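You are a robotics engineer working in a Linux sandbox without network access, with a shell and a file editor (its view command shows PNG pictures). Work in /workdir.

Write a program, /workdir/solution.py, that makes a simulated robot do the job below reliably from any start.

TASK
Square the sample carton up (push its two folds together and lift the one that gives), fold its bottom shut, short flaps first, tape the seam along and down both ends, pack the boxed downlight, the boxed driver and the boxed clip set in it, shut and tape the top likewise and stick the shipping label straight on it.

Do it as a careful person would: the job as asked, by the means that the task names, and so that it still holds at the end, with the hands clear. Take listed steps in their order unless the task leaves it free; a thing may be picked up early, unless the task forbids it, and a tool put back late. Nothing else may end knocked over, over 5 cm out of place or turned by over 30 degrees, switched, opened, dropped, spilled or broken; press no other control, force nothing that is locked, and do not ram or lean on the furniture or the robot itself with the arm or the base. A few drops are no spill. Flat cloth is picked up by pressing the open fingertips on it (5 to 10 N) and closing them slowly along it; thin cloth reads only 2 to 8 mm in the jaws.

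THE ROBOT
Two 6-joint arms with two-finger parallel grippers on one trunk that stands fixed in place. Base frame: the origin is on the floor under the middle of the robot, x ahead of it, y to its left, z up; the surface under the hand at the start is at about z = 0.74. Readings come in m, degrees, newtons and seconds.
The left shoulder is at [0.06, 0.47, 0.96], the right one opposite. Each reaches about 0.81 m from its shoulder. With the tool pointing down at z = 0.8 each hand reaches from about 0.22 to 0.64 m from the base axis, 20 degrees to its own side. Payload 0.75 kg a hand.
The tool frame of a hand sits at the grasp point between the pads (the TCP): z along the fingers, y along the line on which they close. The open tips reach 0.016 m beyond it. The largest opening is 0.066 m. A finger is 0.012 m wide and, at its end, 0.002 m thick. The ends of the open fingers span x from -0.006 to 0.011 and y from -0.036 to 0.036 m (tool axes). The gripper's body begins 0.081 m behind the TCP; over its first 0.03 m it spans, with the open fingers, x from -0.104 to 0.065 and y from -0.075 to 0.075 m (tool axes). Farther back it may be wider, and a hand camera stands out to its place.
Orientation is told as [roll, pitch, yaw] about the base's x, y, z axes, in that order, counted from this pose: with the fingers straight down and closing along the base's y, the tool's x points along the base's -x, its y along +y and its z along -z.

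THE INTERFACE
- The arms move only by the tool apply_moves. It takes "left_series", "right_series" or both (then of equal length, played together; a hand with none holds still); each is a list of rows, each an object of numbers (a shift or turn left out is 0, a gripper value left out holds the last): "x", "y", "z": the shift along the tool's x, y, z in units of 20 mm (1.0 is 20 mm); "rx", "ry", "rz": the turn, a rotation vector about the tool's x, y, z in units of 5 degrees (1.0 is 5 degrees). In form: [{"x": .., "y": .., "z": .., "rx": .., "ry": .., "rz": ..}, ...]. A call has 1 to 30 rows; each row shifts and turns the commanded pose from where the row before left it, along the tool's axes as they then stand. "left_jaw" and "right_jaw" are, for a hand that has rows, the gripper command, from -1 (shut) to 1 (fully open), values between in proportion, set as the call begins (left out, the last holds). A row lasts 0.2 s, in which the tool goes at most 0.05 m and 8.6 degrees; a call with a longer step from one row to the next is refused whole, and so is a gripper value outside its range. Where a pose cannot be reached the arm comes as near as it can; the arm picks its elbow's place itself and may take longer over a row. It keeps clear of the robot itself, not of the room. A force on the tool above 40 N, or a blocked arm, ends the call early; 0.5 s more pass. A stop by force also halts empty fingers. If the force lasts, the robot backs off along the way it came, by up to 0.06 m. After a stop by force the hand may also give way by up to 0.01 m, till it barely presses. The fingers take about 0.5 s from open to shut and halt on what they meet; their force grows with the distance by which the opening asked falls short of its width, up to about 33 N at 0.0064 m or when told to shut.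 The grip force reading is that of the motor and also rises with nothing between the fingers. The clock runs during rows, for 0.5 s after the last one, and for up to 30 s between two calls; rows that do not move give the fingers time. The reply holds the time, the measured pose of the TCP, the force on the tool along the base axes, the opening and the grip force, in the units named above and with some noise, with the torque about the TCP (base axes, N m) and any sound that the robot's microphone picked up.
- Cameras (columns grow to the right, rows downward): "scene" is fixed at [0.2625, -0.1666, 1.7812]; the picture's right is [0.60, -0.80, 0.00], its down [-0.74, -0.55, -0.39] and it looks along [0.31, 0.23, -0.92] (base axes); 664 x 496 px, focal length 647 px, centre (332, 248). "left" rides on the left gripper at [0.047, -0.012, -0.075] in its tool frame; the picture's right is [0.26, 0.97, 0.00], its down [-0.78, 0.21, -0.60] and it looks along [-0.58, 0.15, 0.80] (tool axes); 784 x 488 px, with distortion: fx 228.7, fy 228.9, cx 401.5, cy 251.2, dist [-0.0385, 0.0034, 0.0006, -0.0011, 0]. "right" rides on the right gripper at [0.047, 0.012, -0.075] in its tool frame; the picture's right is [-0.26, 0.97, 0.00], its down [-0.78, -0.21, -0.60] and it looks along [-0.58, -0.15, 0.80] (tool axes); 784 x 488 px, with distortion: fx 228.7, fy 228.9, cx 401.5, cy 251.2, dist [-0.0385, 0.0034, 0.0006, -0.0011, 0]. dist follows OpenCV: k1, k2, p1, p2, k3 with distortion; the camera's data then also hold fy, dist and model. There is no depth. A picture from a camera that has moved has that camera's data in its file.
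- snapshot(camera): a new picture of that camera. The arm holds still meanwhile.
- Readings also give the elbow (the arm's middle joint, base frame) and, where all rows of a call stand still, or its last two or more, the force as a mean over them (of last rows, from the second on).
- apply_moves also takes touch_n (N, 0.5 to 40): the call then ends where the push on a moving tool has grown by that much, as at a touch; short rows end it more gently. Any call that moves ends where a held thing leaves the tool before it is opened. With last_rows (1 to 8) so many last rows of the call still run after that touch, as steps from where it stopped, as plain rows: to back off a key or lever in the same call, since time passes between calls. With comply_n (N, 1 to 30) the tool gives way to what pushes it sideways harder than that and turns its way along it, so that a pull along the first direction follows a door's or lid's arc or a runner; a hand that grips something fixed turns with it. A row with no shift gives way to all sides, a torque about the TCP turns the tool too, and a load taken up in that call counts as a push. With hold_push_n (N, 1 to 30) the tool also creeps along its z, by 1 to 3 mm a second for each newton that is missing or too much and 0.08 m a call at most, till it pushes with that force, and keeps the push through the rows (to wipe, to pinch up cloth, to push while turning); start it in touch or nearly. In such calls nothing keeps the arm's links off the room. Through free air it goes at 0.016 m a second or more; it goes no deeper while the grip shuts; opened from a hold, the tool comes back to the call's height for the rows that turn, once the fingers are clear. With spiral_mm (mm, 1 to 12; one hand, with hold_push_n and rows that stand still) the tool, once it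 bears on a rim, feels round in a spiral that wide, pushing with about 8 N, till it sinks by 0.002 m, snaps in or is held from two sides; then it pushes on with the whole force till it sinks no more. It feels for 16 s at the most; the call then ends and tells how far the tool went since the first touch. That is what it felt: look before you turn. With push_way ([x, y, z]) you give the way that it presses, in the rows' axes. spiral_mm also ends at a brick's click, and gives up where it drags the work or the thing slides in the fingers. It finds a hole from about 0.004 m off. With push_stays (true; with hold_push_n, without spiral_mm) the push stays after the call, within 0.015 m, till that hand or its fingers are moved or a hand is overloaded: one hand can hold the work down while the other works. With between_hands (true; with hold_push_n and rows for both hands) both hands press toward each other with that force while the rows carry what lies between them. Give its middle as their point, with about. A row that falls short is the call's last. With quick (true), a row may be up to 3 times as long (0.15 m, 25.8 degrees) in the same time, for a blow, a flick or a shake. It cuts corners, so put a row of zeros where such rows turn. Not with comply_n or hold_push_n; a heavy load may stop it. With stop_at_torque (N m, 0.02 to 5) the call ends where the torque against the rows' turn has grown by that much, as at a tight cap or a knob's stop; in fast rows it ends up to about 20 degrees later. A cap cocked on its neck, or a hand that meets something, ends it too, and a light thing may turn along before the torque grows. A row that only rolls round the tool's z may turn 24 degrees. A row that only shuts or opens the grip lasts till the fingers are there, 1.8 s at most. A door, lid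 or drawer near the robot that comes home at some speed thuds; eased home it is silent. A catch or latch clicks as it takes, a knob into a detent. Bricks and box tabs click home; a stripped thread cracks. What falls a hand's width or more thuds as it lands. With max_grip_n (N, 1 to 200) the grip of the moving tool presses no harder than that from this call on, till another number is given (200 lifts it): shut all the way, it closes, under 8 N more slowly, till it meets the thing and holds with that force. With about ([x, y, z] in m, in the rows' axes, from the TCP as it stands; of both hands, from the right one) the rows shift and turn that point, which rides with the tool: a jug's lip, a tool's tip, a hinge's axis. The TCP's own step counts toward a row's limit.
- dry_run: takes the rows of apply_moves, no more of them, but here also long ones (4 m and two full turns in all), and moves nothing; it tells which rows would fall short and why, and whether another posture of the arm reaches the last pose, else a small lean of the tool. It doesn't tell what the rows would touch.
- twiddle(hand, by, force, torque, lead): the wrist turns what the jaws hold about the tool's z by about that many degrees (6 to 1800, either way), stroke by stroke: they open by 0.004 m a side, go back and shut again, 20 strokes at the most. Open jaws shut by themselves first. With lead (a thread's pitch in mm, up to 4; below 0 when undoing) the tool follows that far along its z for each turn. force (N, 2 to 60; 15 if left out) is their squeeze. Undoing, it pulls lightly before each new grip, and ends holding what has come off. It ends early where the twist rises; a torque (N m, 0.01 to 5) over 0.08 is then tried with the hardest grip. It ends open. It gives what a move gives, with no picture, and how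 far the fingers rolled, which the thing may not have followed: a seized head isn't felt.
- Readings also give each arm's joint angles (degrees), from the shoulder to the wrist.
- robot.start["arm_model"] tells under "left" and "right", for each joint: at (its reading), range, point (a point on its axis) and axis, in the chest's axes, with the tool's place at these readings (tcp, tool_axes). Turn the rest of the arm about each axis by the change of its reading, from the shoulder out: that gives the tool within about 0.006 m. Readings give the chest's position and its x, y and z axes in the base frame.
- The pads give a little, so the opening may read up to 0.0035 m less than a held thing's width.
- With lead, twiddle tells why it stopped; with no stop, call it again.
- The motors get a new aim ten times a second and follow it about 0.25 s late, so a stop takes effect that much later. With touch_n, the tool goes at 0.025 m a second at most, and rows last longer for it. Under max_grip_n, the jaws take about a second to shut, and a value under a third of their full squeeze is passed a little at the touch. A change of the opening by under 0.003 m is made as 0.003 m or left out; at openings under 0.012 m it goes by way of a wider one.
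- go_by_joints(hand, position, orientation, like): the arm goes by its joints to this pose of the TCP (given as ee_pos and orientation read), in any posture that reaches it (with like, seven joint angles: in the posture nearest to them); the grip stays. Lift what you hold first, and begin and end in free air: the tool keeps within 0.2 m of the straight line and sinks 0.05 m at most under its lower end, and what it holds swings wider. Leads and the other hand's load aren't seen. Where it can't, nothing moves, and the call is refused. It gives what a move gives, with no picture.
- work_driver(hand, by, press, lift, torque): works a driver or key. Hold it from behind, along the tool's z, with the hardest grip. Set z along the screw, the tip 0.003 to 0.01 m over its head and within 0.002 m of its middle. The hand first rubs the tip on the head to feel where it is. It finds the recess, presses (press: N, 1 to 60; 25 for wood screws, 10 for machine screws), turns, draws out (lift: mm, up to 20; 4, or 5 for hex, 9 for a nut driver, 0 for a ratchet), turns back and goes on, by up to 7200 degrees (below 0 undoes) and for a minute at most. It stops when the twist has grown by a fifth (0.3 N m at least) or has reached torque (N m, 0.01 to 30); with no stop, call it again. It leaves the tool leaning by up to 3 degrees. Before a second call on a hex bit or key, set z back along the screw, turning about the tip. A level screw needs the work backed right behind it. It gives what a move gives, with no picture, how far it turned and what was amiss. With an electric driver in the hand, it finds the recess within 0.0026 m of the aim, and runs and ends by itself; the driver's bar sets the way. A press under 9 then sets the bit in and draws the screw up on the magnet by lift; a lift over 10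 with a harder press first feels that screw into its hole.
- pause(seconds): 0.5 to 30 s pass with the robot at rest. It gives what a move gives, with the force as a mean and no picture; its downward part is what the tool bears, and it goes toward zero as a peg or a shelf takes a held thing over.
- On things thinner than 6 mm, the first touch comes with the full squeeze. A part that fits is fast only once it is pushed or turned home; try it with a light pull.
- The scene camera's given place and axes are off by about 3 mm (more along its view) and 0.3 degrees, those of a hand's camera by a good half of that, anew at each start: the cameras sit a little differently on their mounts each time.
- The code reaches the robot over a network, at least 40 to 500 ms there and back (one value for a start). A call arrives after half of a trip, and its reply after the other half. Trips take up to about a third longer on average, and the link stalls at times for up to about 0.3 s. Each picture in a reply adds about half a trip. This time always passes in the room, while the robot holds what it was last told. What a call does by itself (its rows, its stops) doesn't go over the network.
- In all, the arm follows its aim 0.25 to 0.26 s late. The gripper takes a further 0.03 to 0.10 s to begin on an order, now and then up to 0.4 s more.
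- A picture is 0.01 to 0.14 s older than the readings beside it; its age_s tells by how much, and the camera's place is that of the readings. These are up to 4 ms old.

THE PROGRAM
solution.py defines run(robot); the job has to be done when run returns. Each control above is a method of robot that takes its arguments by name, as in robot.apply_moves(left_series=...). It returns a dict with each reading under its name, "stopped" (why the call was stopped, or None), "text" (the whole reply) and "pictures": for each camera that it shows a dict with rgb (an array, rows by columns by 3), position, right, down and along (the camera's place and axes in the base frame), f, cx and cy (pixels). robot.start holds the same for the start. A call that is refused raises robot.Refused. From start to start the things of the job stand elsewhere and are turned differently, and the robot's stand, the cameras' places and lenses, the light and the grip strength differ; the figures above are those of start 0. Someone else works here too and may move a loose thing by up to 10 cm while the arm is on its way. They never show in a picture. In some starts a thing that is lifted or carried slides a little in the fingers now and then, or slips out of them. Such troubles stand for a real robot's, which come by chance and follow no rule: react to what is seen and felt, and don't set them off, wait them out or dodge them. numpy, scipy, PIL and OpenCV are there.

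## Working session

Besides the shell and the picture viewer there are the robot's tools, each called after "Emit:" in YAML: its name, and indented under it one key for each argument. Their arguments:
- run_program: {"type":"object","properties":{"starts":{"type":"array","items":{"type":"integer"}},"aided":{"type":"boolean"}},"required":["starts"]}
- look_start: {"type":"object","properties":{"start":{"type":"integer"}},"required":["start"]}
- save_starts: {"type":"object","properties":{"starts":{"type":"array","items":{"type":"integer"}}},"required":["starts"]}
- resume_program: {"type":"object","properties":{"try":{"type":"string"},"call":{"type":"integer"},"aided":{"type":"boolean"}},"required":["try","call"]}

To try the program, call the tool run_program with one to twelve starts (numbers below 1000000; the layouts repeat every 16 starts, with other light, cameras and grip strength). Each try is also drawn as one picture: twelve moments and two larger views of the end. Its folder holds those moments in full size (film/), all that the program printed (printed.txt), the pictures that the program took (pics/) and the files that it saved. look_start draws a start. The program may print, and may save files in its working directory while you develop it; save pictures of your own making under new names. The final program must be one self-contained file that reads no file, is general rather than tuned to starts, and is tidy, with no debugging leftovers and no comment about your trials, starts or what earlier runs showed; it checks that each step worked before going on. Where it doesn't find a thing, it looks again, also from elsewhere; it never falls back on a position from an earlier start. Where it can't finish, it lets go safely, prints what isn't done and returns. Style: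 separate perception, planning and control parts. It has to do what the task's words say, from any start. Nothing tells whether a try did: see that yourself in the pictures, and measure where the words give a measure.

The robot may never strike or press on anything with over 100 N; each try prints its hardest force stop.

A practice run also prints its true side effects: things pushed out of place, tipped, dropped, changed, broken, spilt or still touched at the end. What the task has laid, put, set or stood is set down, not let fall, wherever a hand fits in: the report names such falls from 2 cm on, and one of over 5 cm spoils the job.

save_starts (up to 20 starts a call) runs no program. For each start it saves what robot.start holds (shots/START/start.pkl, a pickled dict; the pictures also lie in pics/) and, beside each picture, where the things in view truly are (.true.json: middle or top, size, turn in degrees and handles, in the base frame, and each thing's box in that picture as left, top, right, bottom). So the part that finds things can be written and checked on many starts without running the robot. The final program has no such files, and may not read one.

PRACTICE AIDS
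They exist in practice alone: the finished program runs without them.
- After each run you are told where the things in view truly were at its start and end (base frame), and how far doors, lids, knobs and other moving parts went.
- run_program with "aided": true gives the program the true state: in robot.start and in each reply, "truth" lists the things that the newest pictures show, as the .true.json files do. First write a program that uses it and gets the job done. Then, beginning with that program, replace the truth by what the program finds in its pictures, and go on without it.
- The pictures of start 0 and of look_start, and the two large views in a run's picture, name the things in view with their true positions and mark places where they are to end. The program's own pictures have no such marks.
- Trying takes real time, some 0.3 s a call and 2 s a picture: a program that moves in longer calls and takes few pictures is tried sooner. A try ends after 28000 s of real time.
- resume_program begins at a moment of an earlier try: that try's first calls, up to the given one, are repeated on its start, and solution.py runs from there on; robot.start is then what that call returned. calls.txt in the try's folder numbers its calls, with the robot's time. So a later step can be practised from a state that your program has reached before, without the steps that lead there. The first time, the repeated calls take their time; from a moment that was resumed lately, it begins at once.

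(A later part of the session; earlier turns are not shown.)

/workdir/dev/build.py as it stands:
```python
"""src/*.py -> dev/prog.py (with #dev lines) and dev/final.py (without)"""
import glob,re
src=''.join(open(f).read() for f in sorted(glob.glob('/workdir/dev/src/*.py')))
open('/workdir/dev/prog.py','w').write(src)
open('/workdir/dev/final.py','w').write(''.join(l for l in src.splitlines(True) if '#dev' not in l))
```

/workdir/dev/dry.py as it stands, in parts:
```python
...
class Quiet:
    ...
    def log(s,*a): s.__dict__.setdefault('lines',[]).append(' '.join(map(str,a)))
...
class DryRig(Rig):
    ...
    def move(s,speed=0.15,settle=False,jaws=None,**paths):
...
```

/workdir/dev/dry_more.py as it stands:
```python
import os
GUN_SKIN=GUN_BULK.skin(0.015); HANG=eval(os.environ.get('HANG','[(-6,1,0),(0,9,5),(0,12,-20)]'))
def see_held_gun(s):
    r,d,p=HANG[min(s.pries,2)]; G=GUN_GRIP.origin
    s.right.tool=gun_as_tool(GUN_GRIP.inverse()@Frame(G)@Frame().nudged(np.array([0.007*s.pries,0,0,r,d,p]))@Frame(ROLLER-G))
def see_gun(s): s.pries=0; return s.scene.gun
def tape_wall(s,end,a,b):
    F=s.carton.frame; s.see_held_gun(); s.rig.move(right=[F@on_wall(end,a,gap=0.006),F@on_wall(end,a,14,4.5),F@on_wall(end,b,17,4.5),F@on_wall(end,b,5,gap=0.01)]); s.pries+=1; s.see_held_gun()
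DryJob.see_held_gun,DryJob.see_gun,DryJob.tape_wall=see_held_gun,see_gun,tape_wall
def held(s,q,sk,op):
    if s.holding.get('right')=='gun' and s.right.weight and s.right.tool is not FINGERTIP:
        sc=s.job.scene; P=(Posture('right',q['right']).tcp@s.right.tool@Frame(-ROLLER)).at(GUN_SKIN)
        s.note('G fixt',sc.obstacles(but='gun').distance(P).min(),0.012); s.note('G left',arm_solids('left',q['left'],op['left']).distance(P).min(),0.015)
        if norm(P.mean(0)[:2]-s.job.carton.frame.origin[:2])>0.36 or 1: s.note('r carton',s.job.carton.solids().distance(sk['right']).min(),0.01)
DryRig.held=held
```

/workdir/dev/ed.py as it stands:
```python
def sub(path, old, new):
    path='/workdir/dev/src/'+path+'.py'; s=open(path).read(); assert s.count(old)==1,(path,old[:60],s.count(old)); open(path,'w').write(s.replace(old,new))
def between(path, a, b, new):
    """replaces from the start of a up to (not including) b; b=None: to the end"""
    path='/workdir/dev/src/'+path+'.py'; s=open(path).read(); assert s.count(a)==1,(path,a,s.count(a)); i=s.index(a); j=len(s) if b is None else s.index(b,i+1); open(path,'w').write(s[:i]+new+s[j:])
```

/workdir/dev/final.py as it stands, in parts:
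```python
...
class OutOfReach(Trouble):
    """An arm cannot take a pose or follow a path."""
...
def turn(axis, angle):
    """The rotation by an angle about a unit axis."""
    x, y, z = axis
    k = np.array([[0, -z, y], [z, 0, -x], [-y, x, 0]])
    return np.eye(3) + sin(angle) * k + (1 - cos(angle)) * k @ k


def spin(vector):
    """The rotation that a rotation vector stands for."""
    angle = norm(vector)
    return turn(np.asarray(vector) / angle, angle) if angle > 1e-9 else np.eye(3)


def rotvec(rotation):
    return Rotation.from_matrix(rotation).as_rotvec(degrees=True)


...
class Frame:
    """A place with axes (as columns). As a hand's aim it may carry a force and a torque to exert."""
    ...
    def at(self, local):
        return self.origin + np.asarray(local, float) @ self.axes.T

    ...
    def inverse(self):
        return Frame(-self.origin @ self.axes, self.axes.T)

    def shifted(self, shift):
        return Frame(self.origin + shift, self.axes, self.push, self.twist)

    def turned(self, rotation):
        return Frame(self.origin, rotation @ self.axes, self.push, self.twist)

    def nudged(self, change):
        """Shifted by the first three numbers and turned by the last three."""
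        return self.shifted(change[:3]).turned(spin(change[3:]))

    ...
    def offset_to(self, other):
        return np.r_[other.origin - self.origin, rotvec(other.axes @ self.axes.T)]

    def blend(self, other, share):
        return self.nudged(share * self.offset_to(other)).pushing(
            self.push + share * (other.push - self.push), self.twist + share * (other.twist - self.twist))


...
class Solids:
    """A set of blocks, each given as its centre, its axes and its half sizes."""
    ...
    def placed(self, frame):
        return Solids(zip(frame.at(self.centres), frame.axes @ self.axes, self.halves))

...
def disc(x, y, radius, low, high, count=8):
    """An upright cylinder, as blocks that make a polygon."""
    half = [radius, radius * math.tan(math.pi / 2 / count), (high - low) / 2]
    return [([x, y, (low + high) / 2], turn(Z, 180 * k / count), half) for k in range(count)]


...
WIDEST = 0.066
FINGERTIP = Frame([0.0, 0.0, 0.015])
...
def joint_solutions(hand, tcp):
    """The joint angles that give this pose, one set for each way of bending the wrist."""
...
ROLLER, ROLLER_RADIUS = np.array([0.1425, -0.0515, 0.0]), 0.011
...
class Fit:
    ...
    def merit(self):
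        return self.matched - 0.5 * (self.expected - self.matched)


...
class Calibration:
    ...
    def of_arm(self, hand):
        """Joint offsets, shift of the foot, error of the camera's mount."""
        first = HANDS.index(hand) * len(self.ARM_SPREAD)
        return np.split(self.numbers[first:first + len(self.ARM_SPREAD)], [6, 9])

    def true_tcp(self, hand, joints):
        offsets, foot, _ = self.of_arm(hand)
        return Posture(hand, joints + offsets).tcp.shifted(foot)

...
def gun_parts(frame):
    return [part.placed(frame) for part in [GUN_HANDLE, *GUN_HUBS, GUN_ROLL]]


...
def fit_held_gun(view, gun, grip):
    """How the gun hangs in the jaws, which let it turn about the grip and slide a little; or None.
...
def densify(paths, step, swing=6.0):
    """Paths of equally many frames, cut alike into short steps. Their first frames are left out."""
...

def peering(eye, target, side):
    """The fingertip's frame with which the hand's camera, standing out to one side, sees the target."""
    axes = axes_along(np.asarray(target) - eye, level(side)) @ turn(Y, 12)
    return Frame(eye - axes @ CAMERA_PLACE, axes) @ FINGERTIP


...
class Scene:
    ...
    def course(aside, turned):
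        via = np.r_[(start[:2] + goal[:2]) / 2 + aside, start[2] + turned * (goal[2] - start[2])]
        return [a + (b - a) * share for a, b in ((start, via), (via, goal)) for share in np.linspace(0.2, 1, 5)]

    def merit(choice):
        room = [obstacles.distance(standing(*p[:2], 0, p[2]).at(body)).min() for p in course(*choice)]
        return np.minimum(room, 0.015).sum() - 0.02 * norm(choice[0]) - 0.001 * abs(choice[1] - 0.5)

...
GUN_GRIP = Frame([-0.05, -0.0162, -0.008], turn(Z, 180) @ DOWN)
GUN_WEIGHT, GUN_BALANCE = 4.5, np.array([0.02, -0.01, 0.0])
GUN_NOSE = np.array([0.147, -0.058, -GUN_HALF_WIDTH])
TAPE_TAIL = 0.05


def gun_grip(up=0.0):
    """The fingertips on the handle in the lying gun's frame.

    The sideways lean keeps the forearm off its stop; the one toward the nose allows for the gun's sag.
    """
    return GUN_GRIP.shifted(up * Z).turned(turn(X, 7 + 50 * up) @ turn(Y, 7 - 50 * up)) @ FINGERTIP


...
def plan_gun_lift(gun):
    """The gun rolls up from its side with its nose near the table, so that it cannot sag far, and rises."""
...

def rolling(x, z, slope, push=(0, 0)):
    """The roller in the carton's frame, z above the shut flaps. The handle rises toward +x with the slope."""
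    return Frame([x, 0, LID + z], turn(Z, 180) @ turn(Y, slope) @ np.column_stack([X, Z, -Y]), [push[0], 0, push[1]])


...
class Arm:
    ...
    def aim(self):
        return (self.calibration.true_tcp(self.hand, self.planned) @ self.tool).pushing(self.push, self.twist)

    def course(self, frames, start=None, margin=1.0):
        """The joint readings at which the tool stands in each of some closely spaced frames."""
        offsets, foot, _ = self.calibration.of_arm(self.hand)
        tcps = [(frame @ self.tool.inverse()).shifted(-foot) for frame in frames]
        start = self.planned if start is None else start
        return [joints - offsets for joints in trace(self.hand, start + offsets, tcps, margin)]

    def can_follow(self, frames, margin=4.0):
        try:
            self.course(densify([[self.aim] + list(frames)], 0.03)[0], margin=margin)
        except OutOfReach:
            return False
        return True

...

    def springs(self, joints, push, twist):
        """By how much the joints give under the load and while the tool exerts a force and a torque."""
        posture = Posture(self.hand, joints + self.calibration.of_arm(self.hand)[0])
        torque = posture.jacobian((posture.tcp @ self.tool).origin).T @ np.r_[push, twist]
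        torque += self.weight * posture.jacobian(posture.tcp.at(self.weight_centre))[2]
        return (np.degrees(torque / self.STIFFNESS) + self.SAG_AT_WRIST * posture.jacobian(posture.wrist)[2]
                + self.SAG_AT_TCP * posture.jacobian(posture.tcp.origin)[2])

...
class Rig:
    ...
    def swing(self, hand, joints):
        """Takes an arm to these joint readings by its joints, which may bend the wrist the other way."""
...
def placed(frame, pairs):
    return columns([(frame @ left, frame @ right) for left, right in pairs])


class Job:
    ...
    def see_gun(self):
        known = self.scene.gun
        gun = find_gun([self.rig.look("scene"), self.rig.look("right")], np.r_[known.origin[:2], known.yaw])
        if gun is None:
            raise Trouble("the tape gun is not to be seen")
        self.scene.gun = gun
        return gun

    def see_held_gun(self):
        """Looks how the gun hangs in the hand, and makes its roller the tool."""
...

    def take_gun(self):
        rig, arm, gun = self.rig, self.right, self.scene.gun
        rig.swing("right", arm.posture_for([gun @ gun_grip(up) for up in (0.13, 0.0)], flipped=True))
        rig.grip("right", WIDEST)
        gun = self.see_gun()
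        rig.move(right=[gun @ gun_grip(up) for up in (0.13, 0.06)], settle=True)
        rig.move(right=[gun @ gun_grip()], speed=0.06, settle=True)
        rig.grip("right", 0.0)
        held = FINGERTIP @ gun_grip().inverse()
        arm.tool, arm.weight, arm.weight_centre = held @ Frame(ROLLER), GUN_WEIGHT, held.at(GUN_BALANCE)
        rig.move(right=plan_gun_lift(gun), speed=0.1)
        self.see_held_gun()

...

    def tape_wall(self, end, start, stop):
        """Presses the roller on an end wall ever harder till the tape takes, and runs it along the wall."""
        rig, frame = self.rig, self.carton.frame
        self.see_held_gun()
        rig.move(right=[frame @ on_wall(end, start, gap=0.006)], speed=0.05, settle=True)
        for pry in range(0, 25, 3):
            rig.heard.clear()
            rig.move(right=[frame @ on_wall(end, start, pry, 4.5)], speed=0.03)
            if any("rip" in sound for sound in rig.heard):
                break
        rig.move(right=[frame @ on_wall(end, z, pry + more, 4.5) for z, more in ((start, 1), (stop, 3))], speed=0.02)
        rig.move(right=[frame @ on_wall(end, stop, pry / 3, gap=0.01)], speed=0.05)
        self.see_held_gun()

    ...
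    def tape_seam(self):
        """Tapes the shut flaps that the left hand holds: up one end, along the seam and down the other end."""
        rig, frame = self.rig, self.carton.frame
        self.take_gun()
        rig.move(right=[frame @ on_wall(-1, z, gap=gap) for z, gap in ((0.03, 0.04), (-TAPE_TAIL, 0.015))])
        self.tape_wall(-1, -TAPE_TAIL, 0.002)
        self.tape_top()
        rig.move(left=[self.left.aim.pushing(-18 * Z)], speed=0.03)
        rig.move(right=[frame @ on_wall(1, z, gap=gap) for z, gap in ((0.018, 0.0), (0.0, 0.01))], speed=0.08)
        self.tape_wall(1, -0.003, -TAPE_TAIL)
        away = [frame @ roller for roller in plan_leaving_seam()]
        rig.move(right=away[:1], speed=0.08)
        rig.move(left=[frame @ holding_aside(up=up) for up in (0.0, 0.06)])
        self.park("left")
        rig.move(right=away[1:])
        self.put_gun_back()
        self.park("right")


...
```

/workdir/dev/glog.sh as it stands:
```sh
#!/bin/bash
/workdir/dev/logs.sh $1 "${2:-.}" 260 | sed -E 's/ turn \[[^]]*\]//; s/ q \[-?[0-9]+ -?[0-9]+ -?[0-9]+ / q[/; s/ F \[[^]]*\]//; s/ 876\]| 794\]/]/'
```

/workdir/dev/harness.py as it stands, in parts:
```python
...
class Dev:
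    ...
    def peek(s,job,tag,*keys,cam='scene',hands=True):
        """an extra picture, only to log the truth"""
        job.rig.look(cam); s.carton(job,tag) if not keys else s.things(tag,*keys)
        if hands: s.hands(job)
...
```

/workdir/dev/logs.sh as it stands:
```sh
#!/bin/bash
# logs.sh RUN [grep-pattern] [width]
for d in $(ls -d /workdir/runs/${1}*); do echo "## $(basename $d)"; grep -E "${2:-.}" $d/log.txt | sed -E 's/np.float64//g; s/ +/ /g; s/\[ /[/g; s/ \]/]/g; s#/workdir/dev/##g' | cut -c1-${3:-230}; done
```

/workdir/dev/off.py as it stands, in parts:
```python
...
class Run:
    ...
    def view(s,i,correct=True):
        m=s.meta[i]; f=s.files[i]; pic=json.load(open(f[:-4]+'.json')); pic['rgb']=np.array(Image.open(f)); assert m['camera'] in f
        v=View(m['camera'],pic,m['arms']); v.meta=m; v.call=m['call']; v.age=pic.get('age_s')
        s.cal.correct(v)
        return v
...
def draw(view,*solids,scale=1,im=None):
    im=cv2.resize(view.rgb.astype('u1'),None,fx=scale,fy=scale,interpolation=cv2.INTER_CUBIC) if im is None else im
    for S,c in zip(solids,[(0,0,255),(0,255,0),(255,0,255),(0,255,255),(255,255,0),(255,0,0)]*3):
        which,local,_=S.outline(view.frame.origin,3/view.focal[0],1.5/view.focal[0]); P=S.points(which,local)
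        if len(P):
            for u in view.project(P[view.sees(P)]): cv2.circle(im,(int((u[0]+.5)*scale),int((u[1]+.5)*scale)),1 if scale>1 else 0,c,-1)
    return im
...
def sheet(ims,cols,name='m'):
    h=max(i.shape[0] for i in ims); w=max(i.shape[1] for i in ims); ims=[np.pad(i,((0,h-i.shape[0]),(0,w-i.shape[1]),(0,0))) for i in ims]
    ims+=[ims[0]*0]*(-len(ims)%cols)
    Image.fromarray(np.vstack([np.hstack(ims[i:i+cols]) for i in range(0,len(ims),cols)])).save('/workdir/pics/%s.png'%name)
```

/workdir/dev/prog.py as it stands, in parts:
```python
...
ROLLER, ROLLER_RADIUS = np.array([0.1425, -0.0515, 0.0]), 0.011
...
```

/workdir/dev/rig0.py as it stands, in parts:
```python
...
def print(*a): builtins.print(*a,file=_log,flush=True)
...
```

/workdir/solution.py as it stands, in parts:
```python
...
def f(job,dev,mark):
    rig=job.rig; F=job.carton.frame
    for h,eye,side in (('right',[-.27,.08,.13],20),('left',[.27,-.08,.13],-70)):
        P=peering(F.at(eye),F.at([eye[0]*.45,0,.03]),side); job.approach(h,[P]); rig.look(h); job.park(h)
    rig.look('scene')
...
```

```bash
cd /workdir && cat > /tmp/e.py <<'EOF'
from ed import *
between('47_plan_tape','def gun_grip(up','def rolling(','''GUN_LEANS, GUN_SWEEPS = ((7, 7), (10, 7), (13, 7), (13, 3), (16, 0)), (-20, -35, -50, -65)


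@dataclass
class GunLift:
    """How the lying gun is taken up and laid back.

    The hand leans sideways to keep the forearm off its stop, and pitches to allow for the gun's sag. The gun
    rolls up from its side with its nose near the table, and sweeps round meanwhile to spare the wrist.
    """
    gun: Frame
    lean: float
    pitch: float
    sweep: float

    def grip(self, up=0.0):
        tilt = turn(X, self.lean + 50 * up) @ turn(Y, self.pitch - 50 * up)
        return self.gun @ GUN_GRIP.shifted(up * Z).turned(tilt) @ FINGERTIP

    @property
    def held(self):
        """The gun in the TCP's frame as it is gripped."""
        return FINGERTIP @ self.grip().inverse() @ self.gun

    def rollers(self):
        def rolled(share, up):
            axes = turn(Z, self.sweep * share) @ self.gun.axes @ turn(Y, 28 * share) @ turn(X, 58 * share)
            return Frame(self.gun.at(GUN_NOSE) + up * Z, axes) @ Frame(ROLLER - GUN_NOSE)

        return [rolled(k / 10, min(0.01, 0.005 * k)) for k in range(11)] + [rolled(1.2, 0.05), rolled(1.45, 0.15)]

    def taking(self):
        """The fingertips' path down to the handle and up with the gun."""
        tool = self.held @ Frame(ROLLER)
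        return [self.grip(0.13), self.grip(0.06)] + [roller @ tool.inverse() @ FINGERTIP for roller in self.rollers()]

    def laying(self, tool, share):
        """The fingertips' path that lays the gun back, with a share of its slip in the jaws made good."""
        slip = GUN_GRIP.offset_to(GUN_GRIP @ tool @ Frame(-ROLLER) @ GUN_GRIP) * [1, 1, 0, 0, 0, 1]
        lying = self.held @ Frame(GUN_GRIP.origin).nudged(share * slip) @ Frame(ROLLER - GUN_GRIP.origin)
        return [roller.shifted(0.002 * Z) @ tool.blend(lying, done).inverse() @ FINGERTIP
                for roller, done in zip(self.rollers()[::-1], np.r_[0, 0, np.linspace(0, 1, 11)])]


def gun_as_tool(roller, most=(10, 6, 30)):
    """The tool for a roller that stands so to the TCP. The wrist can make good only so much of each turn."""
    hang = np.clip(rotvec(GUN_GRIP.axes @ roller.axes), np.negative(most), most)
    return Frame(roller.origin, GUN_GRIP.axes.T @ spin(hang))


''')
sub('47_plan_tape','TAPE_TAIL = 0.05\n\n\nGUN_LEANS','TAPE_TAIL = 0.05\nGUN_LEANS')
between('50_control','    def can_follow(self','    def springs(','''    def spare(self, frames, start=None):
        """The least that the joints keep from their stops along a path from the aim, or from other joints."""
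        try:
            path = ([self.aim] if start is None else []) + list(frames)
            return min(map(joint_margin, self.course(densify([path], 0.03)[0], start, -30)))
        except OutOfReach:
            return -math.inf

    def can_follow(self, frames, margin=4.0):
        return self.spare(frames) >= margin

    def postures(self, frame):
        """The joint readings that put the tool in a frame: with the wrist bent as usual, and flipped."""
        offsets, foot, _ = self.calibration.of_arm(self.hand)
        return [joints - offsets for joints in joint_solutions(self.hand, (frame @ self.tool.inverse()).shifted(-foot))]

    def posture_for(self, frames):
        """The joint readings at the first frame from which the arm follows the rest with most to spare."""
        path = list(frames[:1]) + list(frames)
        options = [(self.spare(path, joints), joints) for joints in self.postures(path[0])]
        spare, joints = max(options, key=lambda option: option[0], default=(0.0, None))
        DEV.log("   postures", options) if spare < 1 else None  #dev
        if spare < 1:
            raise OutOfReach(f"no posture of the {self.hand} arm suits the path from {np.round(path[0].origin, 2)}")
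        return joints

''')
sub('40_planning','def peering(','''def first_good(options, merit, enough):
    """The first option with enough merit, or else the best."""
    rated = []
    for option in options:
        rated.append((merit(option), option))
        if rated[-1][0] >= enough:
            break
    return max(rated, key=lambda pair: pair[0])[1]


def peering(''')
between('60_job','    def take_gun(self):','    def tape_wall(','''    def plan_gun_lift(self):
        def spare(lift):
            path = lift.taking()
            return max((self.right.spare(path, joints) for joints in self.right.postures(path[0])[1:]), default=0.0)

        lifts = (GunLift(self.scene.gun, *lean, sweep) for lean in GUN_LEANS for sweep in GUN_SWEEPS)
        lift = first_good(lifts, spare, 6.0)
        DEV.log("   lift", lift.lean, lift.pitch, lift.sweep, spare(lift))  #dev
        if spare(lift) < 1:
            raise OutOfReach("the tape gun lies out of reach")
        return lift

    def take_gun(self):
        """Takes the gun by its handle, with the wrist flipped; gives the way that it came."""
        rig, arm = self.rig, self.right
        rig.swing("right", arm.postures(self.plan_gun_lift().grip(0.13))[1])
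        rig.grip("right", WIDEST)
        self.see_gun()
        lift = self.plan_gun_lift()
        rig.move(right=[lift.grip(0.13), lift.grip(0.06)], settle=True)
        rig.move(right=[lift.grip()], speed=0.06, settle=True)
        rig.grip("right", 0.0)
        arm.tool, arm.weight, arm.weight_centre = lift.held @ Frame(ROLLER), GUN_WEIGHT, lift.held.at(GUN_BALANCE)
        rig.move(right=lift.rollers(), speed=0.1)
        self.see_held_gun()
        return lift

    def put_gun_back(self, lift):
        rig, arm = self.rig, self.right
        self.see_held_gun()
        DEV.gun(self, "back")  #dev
        tool, arm.tool = arm.tool, FINGERTIP
        ways = ((replace(lift, sweep=sweep, lean=lift.lean + more), share)
                for share in (1.0, 0.6, 0.2) for more in (0, 4) for sweep in GUN_SWEEPS)
        lift, share = first_good(ways, lambda way: arm.spare(way[0].laying(tool, way[1])), 4.0)
        path = lift.laying(tool, share)
        DEV.log("   lay", lift.lean, lift.sweep, share, arm.spare(path))  #dev
        rig.move(right=path[:2], settle=True)
        rig.move(right=path[2:], speed=0.06)
        DEV.peek(self, "down", "gun")  #dev
        arm.weight = 0.0
        rig.move(right=[arm.aim] * 2)
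        rig.grip("right", WIDEST)
        rig.move(right=[arm.aim.shifted(0.13 * Z).turned(turn(lift.gun.axes[:, 0], 6) @ turn(lift.gun.axes[:, 1], -6))])
        DEV.peek(self, "laid", "gun", hands=False)  #dev

''')
sub('60_job','        self.take_gun()\n','        lift = self.take_gun()\n')
sub('60_job','        self.put_gun_back()\n','        self.put_gun_back(lift)\n')
EOF
./py /tmp/e.py && python3 dev/build.py && grep -n 'flipped\|gun_grip\|plan_gun_lift' dev/src/*.py | cut -c1-150; time ./py dev/dry.py 0,2,6,7,10,11 tape_seam
```

```text
dev/src/50_control.py:74:        """The joint readings that put the tool in a frame: with the wrist bent as usual, and flipped."""
dev/src/60_job.py:351:    def plan_gun_lift(self):
dev/src/60_job.py:364:        """Takes the gun by its handle, with the wrist flipped; gives the way that it came."""
dev/src/60_job.py:366:        rig.swing("right", arm.postures(self.plan_gun_lift().grip(0.13))[1])
dev/src/60_job.py:369:        lift = self.plan_gun_lift()
0 work [418. -40.] l:dow l:dri l:cli 440s/7s 
    tape_seam: G left 10 (tape_top:2083)
2 work [385. -40.] l:dow l:cli r:dri l:dri 463s/10s 
    tape_seam: G left 10 (tape_top:2083)
6 work [385. -40.] l:dri l:cli 425s/8s 
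    tape_seam: G left 10 (tape_top:2083)
7 work [385. -40.] l:dow l:dri l:cli 439s/9s 
    tape_seam: G left 10 (tape_top:2083)
10 work [385. -40.] l:dow l:dri 418s/9s 
    tape_seam: G left 10 (tape_top:2083)
11 work [385. -40.] l:cli 405s/7s 
    tape_seam: G left 10 (tape_top:2083)
real	0m50.662s
user	0m47.896s
sys	0m2.749s
```

Emit:
resume_program:
  try: "064_start11"
  call: 237
  aided: true

```text
start 11: the program ran to its end; ended at 677 s after 82 calls; force stops 0; side effects: order back bottom is still touched; order gun is still touched; order front bottom is still touched; picture: runs/068_start11/film.png
truly, at the start (base frame, m): sample carton middle [0.378, 0.009, 0.742], turned -102.0 degrees; boxed downlight middle [0.495, 0.324, 0.761], turned -60.0 degrees; sample carton inside top [0.334, 0.018, 0.828], turned -102.0 degrees; boxed driver middle [0.305, 0.422, 0.756], turned 6.0 degrees; boxed clip set middle [0.321, 0.292, 0.755], turned -37.0 degrees; shipping label middle [0.66, -0.255, 0.815], turned -91.0 degrees; sample carton back wall middle [0.343, -0.158, 0.752], turned to 178.0 degrees (shut 90.0, open 0.0); sample carton back bottom flap middle [0.251, -0.138, 0.752], turned to 0.0 degrees (shut 90.0, open 0.0); sample carton left wall middle [0.385, 0.043, 0.749], turned to 2.0 degrees (shut 90.0, open 0.0); sample carton back top flap middle [0.434, -0.177, 0.752], turned to 0.0 degrees (shut 90.0, open 0.0); sample carton front bottom flap middle [0.286, 0.028, 0.742], turned to 0.0 degrees (shut 90.0, open 0.0); sample carton left bottom flap middle [0.297, 0.062, 0.749], turned to 0.0 degrees (shut 90.0, open 0.0); sample carton front top flap middle [0.469, -0.011, 0.742], turned to 0.0 degrees (shut 90.0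, open 0.0); sample carton left top flap middle [0.473, 0.024, 0.749], turned to 0.0 degrees (shut 90.0, open 0.0); leaflet middle [0.727, 0.136, 0.873], turned -86.0 degrees; red tape gun middle [0.428, -0.428, 0.769], turned -16.0 degrees
truly, at the end (base frame, m): sample carton middle [0.327, -0.043, 0.876], turned -16.0 degrees; boxed downlight middle [0.495, 0.324, 0.761], turned -60.0 degrees; sample carton inside top [0.35, 0.04, 0.921], turned -16.0 degrees; boxed driver middle [0.305, 0.422, 0.756], turned 6.0 degrees; boxed clip set middle [0.318, 0.339, 0.755], turned 0.0 degrees; shipping label middle [0.66, -0.255, 0.815], turned -91.0 degrees; sample carton right bottom flap middle [0.43, 0.02, 0.92], turned to 93.9 degrees (shut 90.0, open 0.0); sample carton back bottom flap middle [0.369, 0.081, 0.927], turned to 90.4 degrees (shut 90.0, open 0.0); sample carton front bottom flap middle [0.338, -0.004, 0.94], turned to 71.9 degrees (shut 90.0, open 0.0); red tape gun middle [0.406, -0.051, 1.053], turned -19.0 degrees; sample carton right wall middle [0.471, 0.007, 0.876], turned to 87.7 degrees (shut 90.0, open 0.0); sample carton back wall middle [0.38, 0.122, 0.876], turned to 92.3 degrees (shut 90.0, open 0.0); sample carton left bottom flap middle [0.277, 0.059, 0.921], turned to 93.3 degrees (shut 90.0, open 0.0); sample carton right top flap middle [0.471, 0.007, 0.786], turned to 0.0 degrees (shut 90.0, open 0.0); sample carton left wall middle [0.236, 0.073, 0.876], turned to 87.7 degrees (shut 90.0, open 0.0); sample carton left top flap middle [0.236, 0.073, 0.786], turned to -0.0 degrees (shut 90.0, open 0.0)
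truly, parts that move: sample carton back wall turns from 90 (shut) to 0 (open) degrees: 178 at the start, 91.2 to 178 on the way, 92.3 at the end; sample carton back bottom flap turns from 90 (shut) to 0 (open) degrees: 0 at the start, 0 to 90.4 on the way, 90.4 at the end; sample carton left wall turns from 90 (shut) to 0 (open) degrees: 2 at the start, 2 to 88.8 on the way, 87.7 at the end; sample carton back top flap turns from 90 (shut) to 0 (open) degrees: 0 at the start, -2.9 to 2.7 on the way, 2.7 at the end; sample carton front bottom flap turns from 90 (shut) to 0 (open) degrees: 0 at the start, 0 to 90.3 on the way, 71.9 at the end; sample carton left bottom flap turns from 90 (shut) to 0 (open) degrees: 0 at the start, 0 to 93.6 on the way, 93.3 at the end; sample carton front top flap turns from 90 (shut) to 0 (open) degrees: 0 at the start, 0 to 1.3 on the way, 1.3 at the end; sample carton left top flap turns from 90 (shut) to 0 (open) degrees: 0 at the start, 0 to 0 on the way, -0 at the end
```

```bash
cd /workdir && dev/glog.sh 068 | tail -40
```

```text
## 068_start11
237/554 RESUMED 0.15
237/554 lift 7 7 -20 9.776500099358856
242/562 T est [434. -426. 769.] -16 red tape gun [428 -428 769] yaw -16.0 tilt 0
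242/562 lift 7 7 -20 9.870367320251233
251/581 in hand [-0.6 0.7 -1.3 -7.2 -0.2 -0.5] 121 204
254/590 in hand [0.1 0.4 -2.3 -6.4 -0. -0.3] 158 195
259/596 G ready true [-135 -1 -48] est [-141 0 -49] aim [-141 0 -50] tw -0.07 op 22.0 box [389 -41] 152 q[-60 -41 72]
262/599 G pry 0 true [-134 -11 -53] est [-128 -1 -47] aim [-135 0 -50] tw -0.55 op 22.3 box [389 -41] 152 q[-59 -40 72]
265/602 G pry 3 true [-135 -13 -55] est [-121 -1 -42] aim [-126 0 -45] tw -0.53 op 23.0 box [389 -41] 152 q[-59 -40 75]
268/604 G pry 6 true [-136 -12 -53] est [-113 -1 -35] aim [-117 0 -39] tw -0.46 op 23.8 box [389 -41] 152 q[-60 -40 79]
271/607 G pry 9 true [-135 -14 -54] est [-106 1 -30] aim [-109 0 -32] tw -0.64 op 24.5 box [388 -41] 152 q[-61 -40 83]
274/610 G pry 12 true [-136 -13 -53] est [-101 0 -23] aim [-102 0 -26] tw -0.70 op 25.2 box [388 -41] 152 q[-62 -40 86]
277/613 G pry 15 true [-134 -13 -50] est [-96 0 -16] aim [-94 0 -19] tw -0.86 op 25.9 box [387 -42] 152 q[-63 -40 89]
280/616 G pry 18 true [-134 -12 -50] est [-91 2 -9] aim [-87 0 -11] tw -0.84 op 26.8 box [386 -42] 152 q[-64 -40 93]
283/619 G pry 21 true [-134 -14 -49] est [-86 2 -1] aim [-81 0 -3] tw -1.01 op 27.7 box [386 -42] 152 q[-64 -40 96]
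286/622 G pry 24 true [-133 -13 -46] est [-83 3 6] aim [-74 0 5] tw -1.17 op 28.4 box [384 -43] 152 q[-65 -40 99]
289/627 G along true [-60 -31 41] est [-50 -3 70] aim [-69 0 65] tw -0.16 op 23.6 box [382 -44] 152 q[-74 -37 117]
292/631 in hand [8.2 0.2 -2.5 -0.1 9.1 5.7] 129 182
293/631 G eased true [-139 -38 5] est [-137 -32 6] aim [-138 -33 -2] tw -0.05 op 22.9 box [382 -44] 152 q[-71 -37 94]
296/635 in hand [11.5 -0.3 -4.3 -1.6 2.4 -2.6] 107 190
302/646 G over top true [-130 -30 22] est [-119 -1 20] aim [-119 0 19] tw 0.07 op 21.8 box [382 -44] 152 q[-66 -30 51]
306/651 G on top true [-136 -19 -24] est [-125 10 -26] aim [-119 0 -7] tw -0.13 op 21.8 box [382 -44] 152 q[-60 -30 43]
309/656 G third true [-140 -17 -34] est [-72 15 -44] aim [-40 0 -26] tw -0.89 op 26.1 box [378 -47] 151 q[-39 -27 22]
314/667 C left off est [394 -37] yaw 152.1 th 91 up [90 90 90 90] | true [353 34 876] yaw 165.5 top [0 0 -100] bb=72 bt=-3 fb=53 lb=93 rb=94 th=88
319/677 EXC File "prog.py", line 2101, in tape_seam
 self.tape_top()
 ~~~~~~~~~~~~~^^
 File "prog.py", line 2088, in tape_top
 self.see_held_gun()
 ~~~~~~~~~~~~~~~~~^^
 File "prog.py", line 1767, in see_held_gun
 raise Trouble("the tape gun is not to be seen in the hand")
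prog.Trouble: the tape gun is not to be seen in the hand
319/677 END real 111 s
```

```bash
cd /workdir && cat /tmp/v.py; cat dev/off.py; sed -n '/^class Edges/,/^def calibrate/p' dev/src/30_perception.py; sed -n '/^def gun_parts/,/^def find_gun/p' dev/src/30_perception.py
```

```text
from off import *
class D: pass
prog.DEV=D(); ims=[]
for run,idx in (('067',(-1,)),('066',(-2,-7,)),):
  r=Run(run); R=[i for i,m in enumerate(r.meta) if m['camera']=='right']
  for i in idx:
    v=r.view(R[i])
    G=r.cal.true_tcp('right',v.arms['right'][0])@GUN_GRIP.inverse()
    t0=time.time(); g=fit_held_gun(v,G,GUN_GRIP.origin); f=prog.DEV.fit
    print(run,v.call,np.array(prog.DEV.guesses)*[1e3,1e3,1e3,1,1,1,1],f.expected)
    g=G@Frame(GUN_GRIP.origin)@Frame().nudged(f.numbers)@Frame(-GUN_GRIP.origin)
    ims+=[draw(v,*gun_parts(g))[:,:560]]
sheet(ims,3)
"""offline helpers: load the views of a run"""
import sys; sys.path.insert(0,'/workdir/dev')
from prog import *
import prog,pickle,glob,json,time,cmodel,os
from PIL import Image
np.set_printoptions(suppress=True,linewidth=220,precision=1)
def rundir(r): return sorted(glob.glob('/workdir/runs/%s*'%r))[-1] if not r.startswith('/') else r
class Run:
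    def __init__(s,r):
        s.dir=rundir(r); d=pickle.load(open(s.dir+'/dev.pkl','rb')); s.job,s.meta,s.moves=d['job'],d['views'],d['moves']; s.cal=s.job.rig.calibration
        s.files=[f for f in sorted(glob.glob(s.dir+'/pics/*.png')) if not os.path.basename(f).startswith('000')][-len(s.meta):]
    def view(s,i,correct=True):
        m=s.meta[i]; f=s.files[i]; pic=json.load(open(f[:-4]+'.json')); pic['rgb']=np.array(Image.open(f)); assert m['camera'] in f
        v=View(m['camera'],pic,m['arms']); v.meta=m; v.call=m['call']; v.age=pic.get('age_s')
        s.cal.correct(v)
        return v
    def at(s,call): return s.view([m['call'] for m in s.meta].index(call))
    def truth(s,upto=None):
        out={}
        for m in s.meta[:upto]: out.update({t['name']:t for t in m['truth'] or []})
        return out
def draw(view,*solids,scale=1,im=None):
    im=cv2.resize(view.rgb.astype('u1'),None,fx=scale,fy=scale,interpolation=cv2.INTER_CUBIC) if im is None else im
    for S,c in zip(solids,[(0,0,255),(0,255,0),(255,0,255),(0,255,255),(255,255,0),(255,0,0)]*3):
        which,local,_=S.outline(view.frame.origin,3/view.focal[0],1.5/view.focal[0]); P=S.points(which,local)
        if len(P):
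            for u in view.project(P[view.sees(P)]): cv2.circle(im,(int((u[0]+.5)*scale),int((u[1]+.5)*scale)),1 if scale>1 else 0,c,-1)
    return im
def crop(view,im,point,w,h,scale=1):
    u=(view.project(point)[0]*scale).astype(int); im=np.pad(im,((h,h),(w,w),(0,0))); u=np.clip(u,0,np.array(im.shape[1::-1])-2*np.array([w,h]))+[w,h]
    return im[u[1]-h//2:u[1]+h//2,u[0]-w//2:u[0]+w//2]
def sheet(ims,cols,name='m'):
    h=max(i.shape[0] for i in ims); w=max(i.shape[1] for i in ims); ims=[np.pad(i,((0,h-i.shape[0]),(0,w-i.shape[1]),(0,0))) for i in ims]
    ims+=[ims[0]*0]*(-len(ims)%cols)
    Image.fromarray(np.vstack([np.hstack(ims[i:i+cols]) for i in range(0,len(ims),cols)])).save('/workdir/pics/%s.png'%name)
class Edges:
    """Where a colour really ends in a view, near samples of the outline that some solids would have."""
    FLANK = 4

    def __init__(self, view, layer, solids, reach, screen=None):
        eye, focal = view.frame.origin, view.focal[0]
        which, local, outward = solids.outline(eye, 6 / focal, 1.5 / focal)
        rays = solids.points(which, local) - eye
        keep = view.sees(eye + rays)
        if screen is not None:
            keep &= screen.hits(eye, rays) > 0.995
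        which, local, outward, rays = which[keep], local[keep], outward[keep], rays[keep]
        at = view.project(eye + rays)
        normal = (view.project(eye + rays + 1e-4 * np.cross(outward, rays)) - at)[:, ::-1] * [1, -1]
        normal *= np.sign(((view.project(eye + rays + 1e-4 * outward) - at) * normal).sum(1))[:, None]
        normal /= np.linalg.norm(normal, axis=1)[:, None] + 1e-12
        found, good, plain = self.scan(layer, at, normal, reach)
        self.view, self.expected = view, int((plain | good).sum())
        self.which, self.local, self.normal = which[good], local[good], normal[good]
        self.found = (at + found[:, None] * normal)[good]

    def scan(self, layer, at, normal, reach):
        """Along each normal: how far out the step lies, whether it is one, and whether one could show."""
        w = self.FLANK
        steps = np.arange(-reach - w, reach + w + 1)
        line = (at[:, None] + steps[None, :, None] * normal[:, None])[..., ::-1].transpose(2, 0, 1)
        share, sure = (map_coordinates(image, line, order=1) for image in layer)
        total = np.cumsum(np.pad((2 * share - 1) * sure, ((0, 0), (1, 0))), 1)
        mid = np.arange(w, len(steps) - w)
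        score = (total[:, mid] - total[:, mid - w] - total[:, mid + w + 1] + total[:, mid + 1]) / (2 * w)
        best = np.argmax(score - 0.15 * np.abs(steps[mid]) / reach, 1)
        rows, window = np.arange(len(best))[:, None], mid[best][:, None] + np.arange(-w, w + 1)
        step = share[rows, window]
        high, low = step[:, :2].mean(1)[:, None], step[:, -2:].mean(1)[:, None]
        width = np.clip((step[:, 1:-1] - low) / np.maximum(high - low, 0.1), -0.2, 1.2).sum(1)
        good = (score[rows[:, 0], best] > 0.5) & (sure[rows, window].min(1) > 0.3)
        return steps[mid[best]] - w + 0.5 + width, good, sure[:, reach:reach + 2 * w + 1].min(1) > 0.5

    def misses(self, solids, frame=None):
        """By how many pixels the outline of the solids lies outside the edges found."""
        at = self.view.project(solids.points(self.which, self.local), frame)
        return ((at - self.found) * self.normal).sum(1) - self.view.bias


def robust_fit(misses, numbers, prior, spread, noise):
    """The numbers near the prior that make most misses small, and how uncertain each of them stays."""
    for _ in range(2):
        miss = misses(numbers)
        slope = np.column_stack([(misses(numbers + 1e-3 * step) - miss) / 1e-3 for step in np.diag(spread)])
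        change = np.zeros(len(numbers))
        for widen in (4, 3, 2, 1.5, 1, 1, 1):
            weight = 0.3 / ((widen * noise) ** 2 + (miss + slope @ change) ** 2)
            normal = slope.T @ (weight[:, None] * slope) + np.eye(len(numbers))
            change = np.linalg.solve(normal, (prior - numbers) / spread - slope.T @ (weight * miss))
        numbers = numbers + change * spread
    return numbers, np.sqrt(np.diag(np.linalg.inv(normal))) * spread


@dataclass
class Fit:
    """A fitted shape: its numbers, their uncertainty, and how much of its outline the pictures bear out."""
    numbers: np.ndarray
    doubt: np.ndarray
    matched: int
    expected: int

    @property
    def share(self):
        return self.matched / max(self.expected, 1)

    @property
    def merit(self):
        return self.matched - 0.5 * (self.expected - self.matched)


def fit_outline(views, colours, shape, prior, spread, reaches=(12, 6, 4), screen=None):
    """Fits the numbers from which shape() makes solids, one set for each colour, to the views."""
    prior, spread = np.array(prior, float), np.array(spread, float)
    layers = [(view, k, view.layer(colour)) for view in views for k, colour in enumerate(colours)]
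    numbers = prior

    def misses(values):
        parts = shape(values)
        return np.concatenate([found.misses(parts[k]) for k, found in edges])

    for reach in reaches:
        solids = shape(numbers)
        screens = [[part for part in solids + [screen] if part is not None and part is not own] for own in solids]
        edges = [(k, Edges(view, layer, solids[k], reach, sum(screens[k][1:], screens[k][0]) if screens[k] else None))
                 for view, k, layer in layers]
        numbers, doubt = robust_fit(misses, numbers, prior, spread, max(0.5, reach / 8))
    matched = int((np.abs(misses(numbers)) < 0.45 * reaches[-1]).sum())
    return Fit(numbers, doubt, matched, sum(found.expected for _, found in edges))


def shadow(solids, eye, height, middle, radius=None):
    """What the solids cover on the top view at a height, seen from the eye, in cells round the middle."""
    corners = np.array(list(itertools.product((-1, 1), repeat=3)))
    cells = []
    for centre, axes, half in solids.blocks():
        rays = centre + (corners * half) @ axes.T - eye
        spots = eye + rays * ((height - eye[2]) / np.minimum(rays[:, 2:], -0.03))
        cells.append(np.clip((spots - middle)[:, 1::-1] / CELL, -90, 90))
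    radius = radius or int(np.abs(cells).max()) + 8
    image = np.zeros((2 * radius + 1, 2 * radius + 1), np.uint8)
    for spots in cells:
        cv2.fillConvexPoly(image, cv2.convexHull(np.rint((spots + radius) * 8).astype(np.int32)), 1, shift=3)
    return image


def peaks(scores, yaws, count):
    """The x, y and yaw of the highest scores on the top view, well apart from each other."""
    places = []
    while len(places) < count and scores.max() > 0:
        k, i, j = np.unravel_index(scores.argmax(), scores.shape)
        places.append(np.array([PLAN_X[i], PLAN_Y[j], yaws[k]]))
        scores[:, np.hypot(*(GRID - places[-1][:2]).T).T < 0.05] = 0
    return places


def cover_score(plan, solids, eye, height, middle):
    """For each cell: how well the solids, moved there from the middle, cover what the plan holds."""
    inside = shadow(solids, eye, height, middle)
    rim = cv2.dilate(inside, np.ones((7, 7), np.uint8)) - inside
    core = cv2.erode(inside, np.ones((9, 9), np.uint8))
    return cv2.filter2D(plan, -1, (inside - 0.7 * core - rim).astype(np.float32), borderType=cv2.BORDER_CONSTANT)


def evidence(view, colour, height):
    share, sure = view.layer(colour)
    return view.plan((2 * share - 1) * sure, height)


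def search_table(views, colours, shape, height, yaws, count):
    """The likeliest places of a low thing, from a top view in which the steepest looks count most."""
    steep = [(1 + ((GRID - view.frame.origin[:2]) ** 2).sum(2) / (view.frame.origin[2] - height) ** 2) ** -3
             * view.plan(view.clear, height) for view in views]
    plans = [(sum(weight * evidence(view, colour, height) for view, weight in zip(views, steep))
              / (sum(steep) + 0.05)).astype(np.float32) for colour in colours]
    scores = [sum(cover_score(plan, solids, 100 * Z, height, ZERO) for plan, solids in zip(plans, shape([0, 0, yaw])))
              for yaw in yaws]
    return peaks(np.array(scores), yaws, count)


def search_near(views, colours, shape, height, yaws, near, within, count=1):
    """The likeliest places of a thing near a given one, from its outline as each camera would see it."""
    middle = np.r_[near[:2], height]
    plans = [(view.frame.origin, k, evidence(view, colour, height)) for view in views for k, colour in enumerate(colours)]
    scores = []
    for yaw in yaws:
        parts = shape([*near[:2], yaw])
        scores.append(sum(cover_score(plan, parts[k], eye, height, middle) for eye, k, plan in plans))
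    scores = np.array(scores)
    scores[:, np.hypot(*(GRID - near[:2]).T).T > within] = 0
    return peaks(scores, yaws, count)


# ======================================================================================
# Perception: where the hands and the cameras truly are
# ======================================================================================

class Calibration:
    """Each arm's joint offsets, foot and camera mount, the scene camera's error, and the cameras' colours."""
    ARM_SPREAD = [2, 0.6, 0.6, 3, 2, 4] + [0.003] * 3 + [0.0016] * 3 + [0.18] * 3
    SCENE_SPREAD = [0.004] * 3 + [0.3] * 3
    SPREAD = np.array(ARM_SPREAD * 2 + SCENE_SPREAD + [0.5] * 3)
    CAMERAS = HANDS + ("scene",)

    def __init__(self, numbers=None):
        self.numbers = np.zeros(len(self.SPREAD)) if numbers is None else numbers
        self.tints = {}

    def of_arm(self, hand):
        """Joint offsets, shift of the foot, error of the camera's mount."""
        first = HANDS.index(hand) * len(self.ARM_SPREAD)
        return np.split(self.numbers[first:first + len(self.ARM_SPREAD)], [6, 9])

    def true_tcp(self, hand, joints):
        offsets, foot, _ = self.of_arm(hand)
        return Posture(hand, joints + offsets).tcp.shifted(foot)

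    def camera_frame(self, view):
        if view.camera == "scene":
            return view.given.nudged(self.numbers[-9:-3])
        joints = view.arms[view.camera][0]
        mount = Posture(view.camera, joints).tcp.inverse() @ view.given
        return self.true_tcp(view.camera, joints) @ mount.nudged(self.of_arm(view.camera)[2])

    def edge_bias(self, view):
        return self.numbers[-3:][self.CAMERAS.index(view.camera)]

    def correct(self, view):
        view.frame, view.bias = self.camera_frame(view), self.edge_bias(view)
        left, right = (arm_solids(hand, joints + self.of_arm(hand)[0], opening).placed(Frame(self.of_arm(hand)[1]))
                       for hand, (joints, opening) in view.arms.items())
        view.hide(left + right)
        view.set_tint(self.tints[view.camera] if view.camera in self.tints else view.guess_tint())
        return view

    def learn_tints(self, views):
        for camera in {view.camera for view in views}:
            self.tints[camera] = np.nanmedian([view.guess_tint() for view in views if view.camera == camera], 0)


def aim_camera(view, solids):
    """Moves a view's camera till the solids of card fit its picture; gives the edges that it then finds."""
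    layer, start, change = view.layer(CARD), view.frame, np.zeros(6)
    for reach in (40, 25, 12, 6, 4):
        view.frame = start.nudged(change)
        edges = Edges(view, layer, solids, reach)
        change, _ = robust_fit(lambda c: edges.misses(solids, start.nudged(c)), change, np.zeros(6),
                               np.array([0.01] * 3 + [3.0] * 3), max(0.5, reach / 8))
    return edges


def calibrate(calibration, views, place):
def gun_parts(frame):
    return [part.placed(frame) for part in [GUN_HANDLE, *GUN_HUBS, GUN_ROLL]]


def find_gun(views, near=None):
```

```bash
cd /workdir && cat > /tmp/v.py <<'EOF'
from off import *
class D: pass
prog.DEV=D(); ims=[]
r=Run('068'); R=[i for i,m in enumerate(r.meta) if m['camera']=='right']
for i in R[2:6]:
    v=r.view(i)
    G=r.cal.true_tcp('right',v.arms['right'][0])@GUN_GRIP.inverse()
    t0=time.time(); g=fit_held_gun(v,G,GUN_GRIP.origin); f=prog.DEV.fit
    print(v.call,np.array(prog.DEV.guesses)*[1e3,1e3,1e3,1,1,1,1],f.expected)
    g=G@Frame(GUN_GRIP.origin)@Frame().nudged(f.numbers)@Frame(-GUN_GRIP.origin)
    im=draw(v,*gun_parts(g),Solids(disc(*ROLLER[:2],ROLLER_RADIUS,-.025,.025,12)).placed(g))
    ims+=[im]
sheet(ims,2)
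EOF
./py /tmp/v.py
```

```text
254 [[  0.    0.3  -2.3  -6.2   0.1  -0.3 158. ]
 [  0.1   0.3  -2.2  -6.4   0.   -0.3 158. ]] 194
292 [[  8.2   0.2  -2.5  -0.1   9.1   5.7 129. ]
 [  8.2   0.2  -2.4  -0.1   9.1   5.7 129. ]] 182
296 [[ 11.3  -0.5  -3.4  -0.9   3.3  -2.4 108. ]
 [ 11.7  -0.7  -3.4  -1.6   1.9  -2.9 106. ]
 [ 12.   -1.   -3.3  -2.3   0.7  -3.4 107. ]] 189
319 [[  1.1   0.6  -0.5  -3.4  -6.1  15.   56. ]
 [ -2.   -0.1   1.5   0.8 -31.6  -2.5   0. ]
 [ 15.1   2.2   2.1  -6.8  -1.6  14.8  57. ]] 169
```

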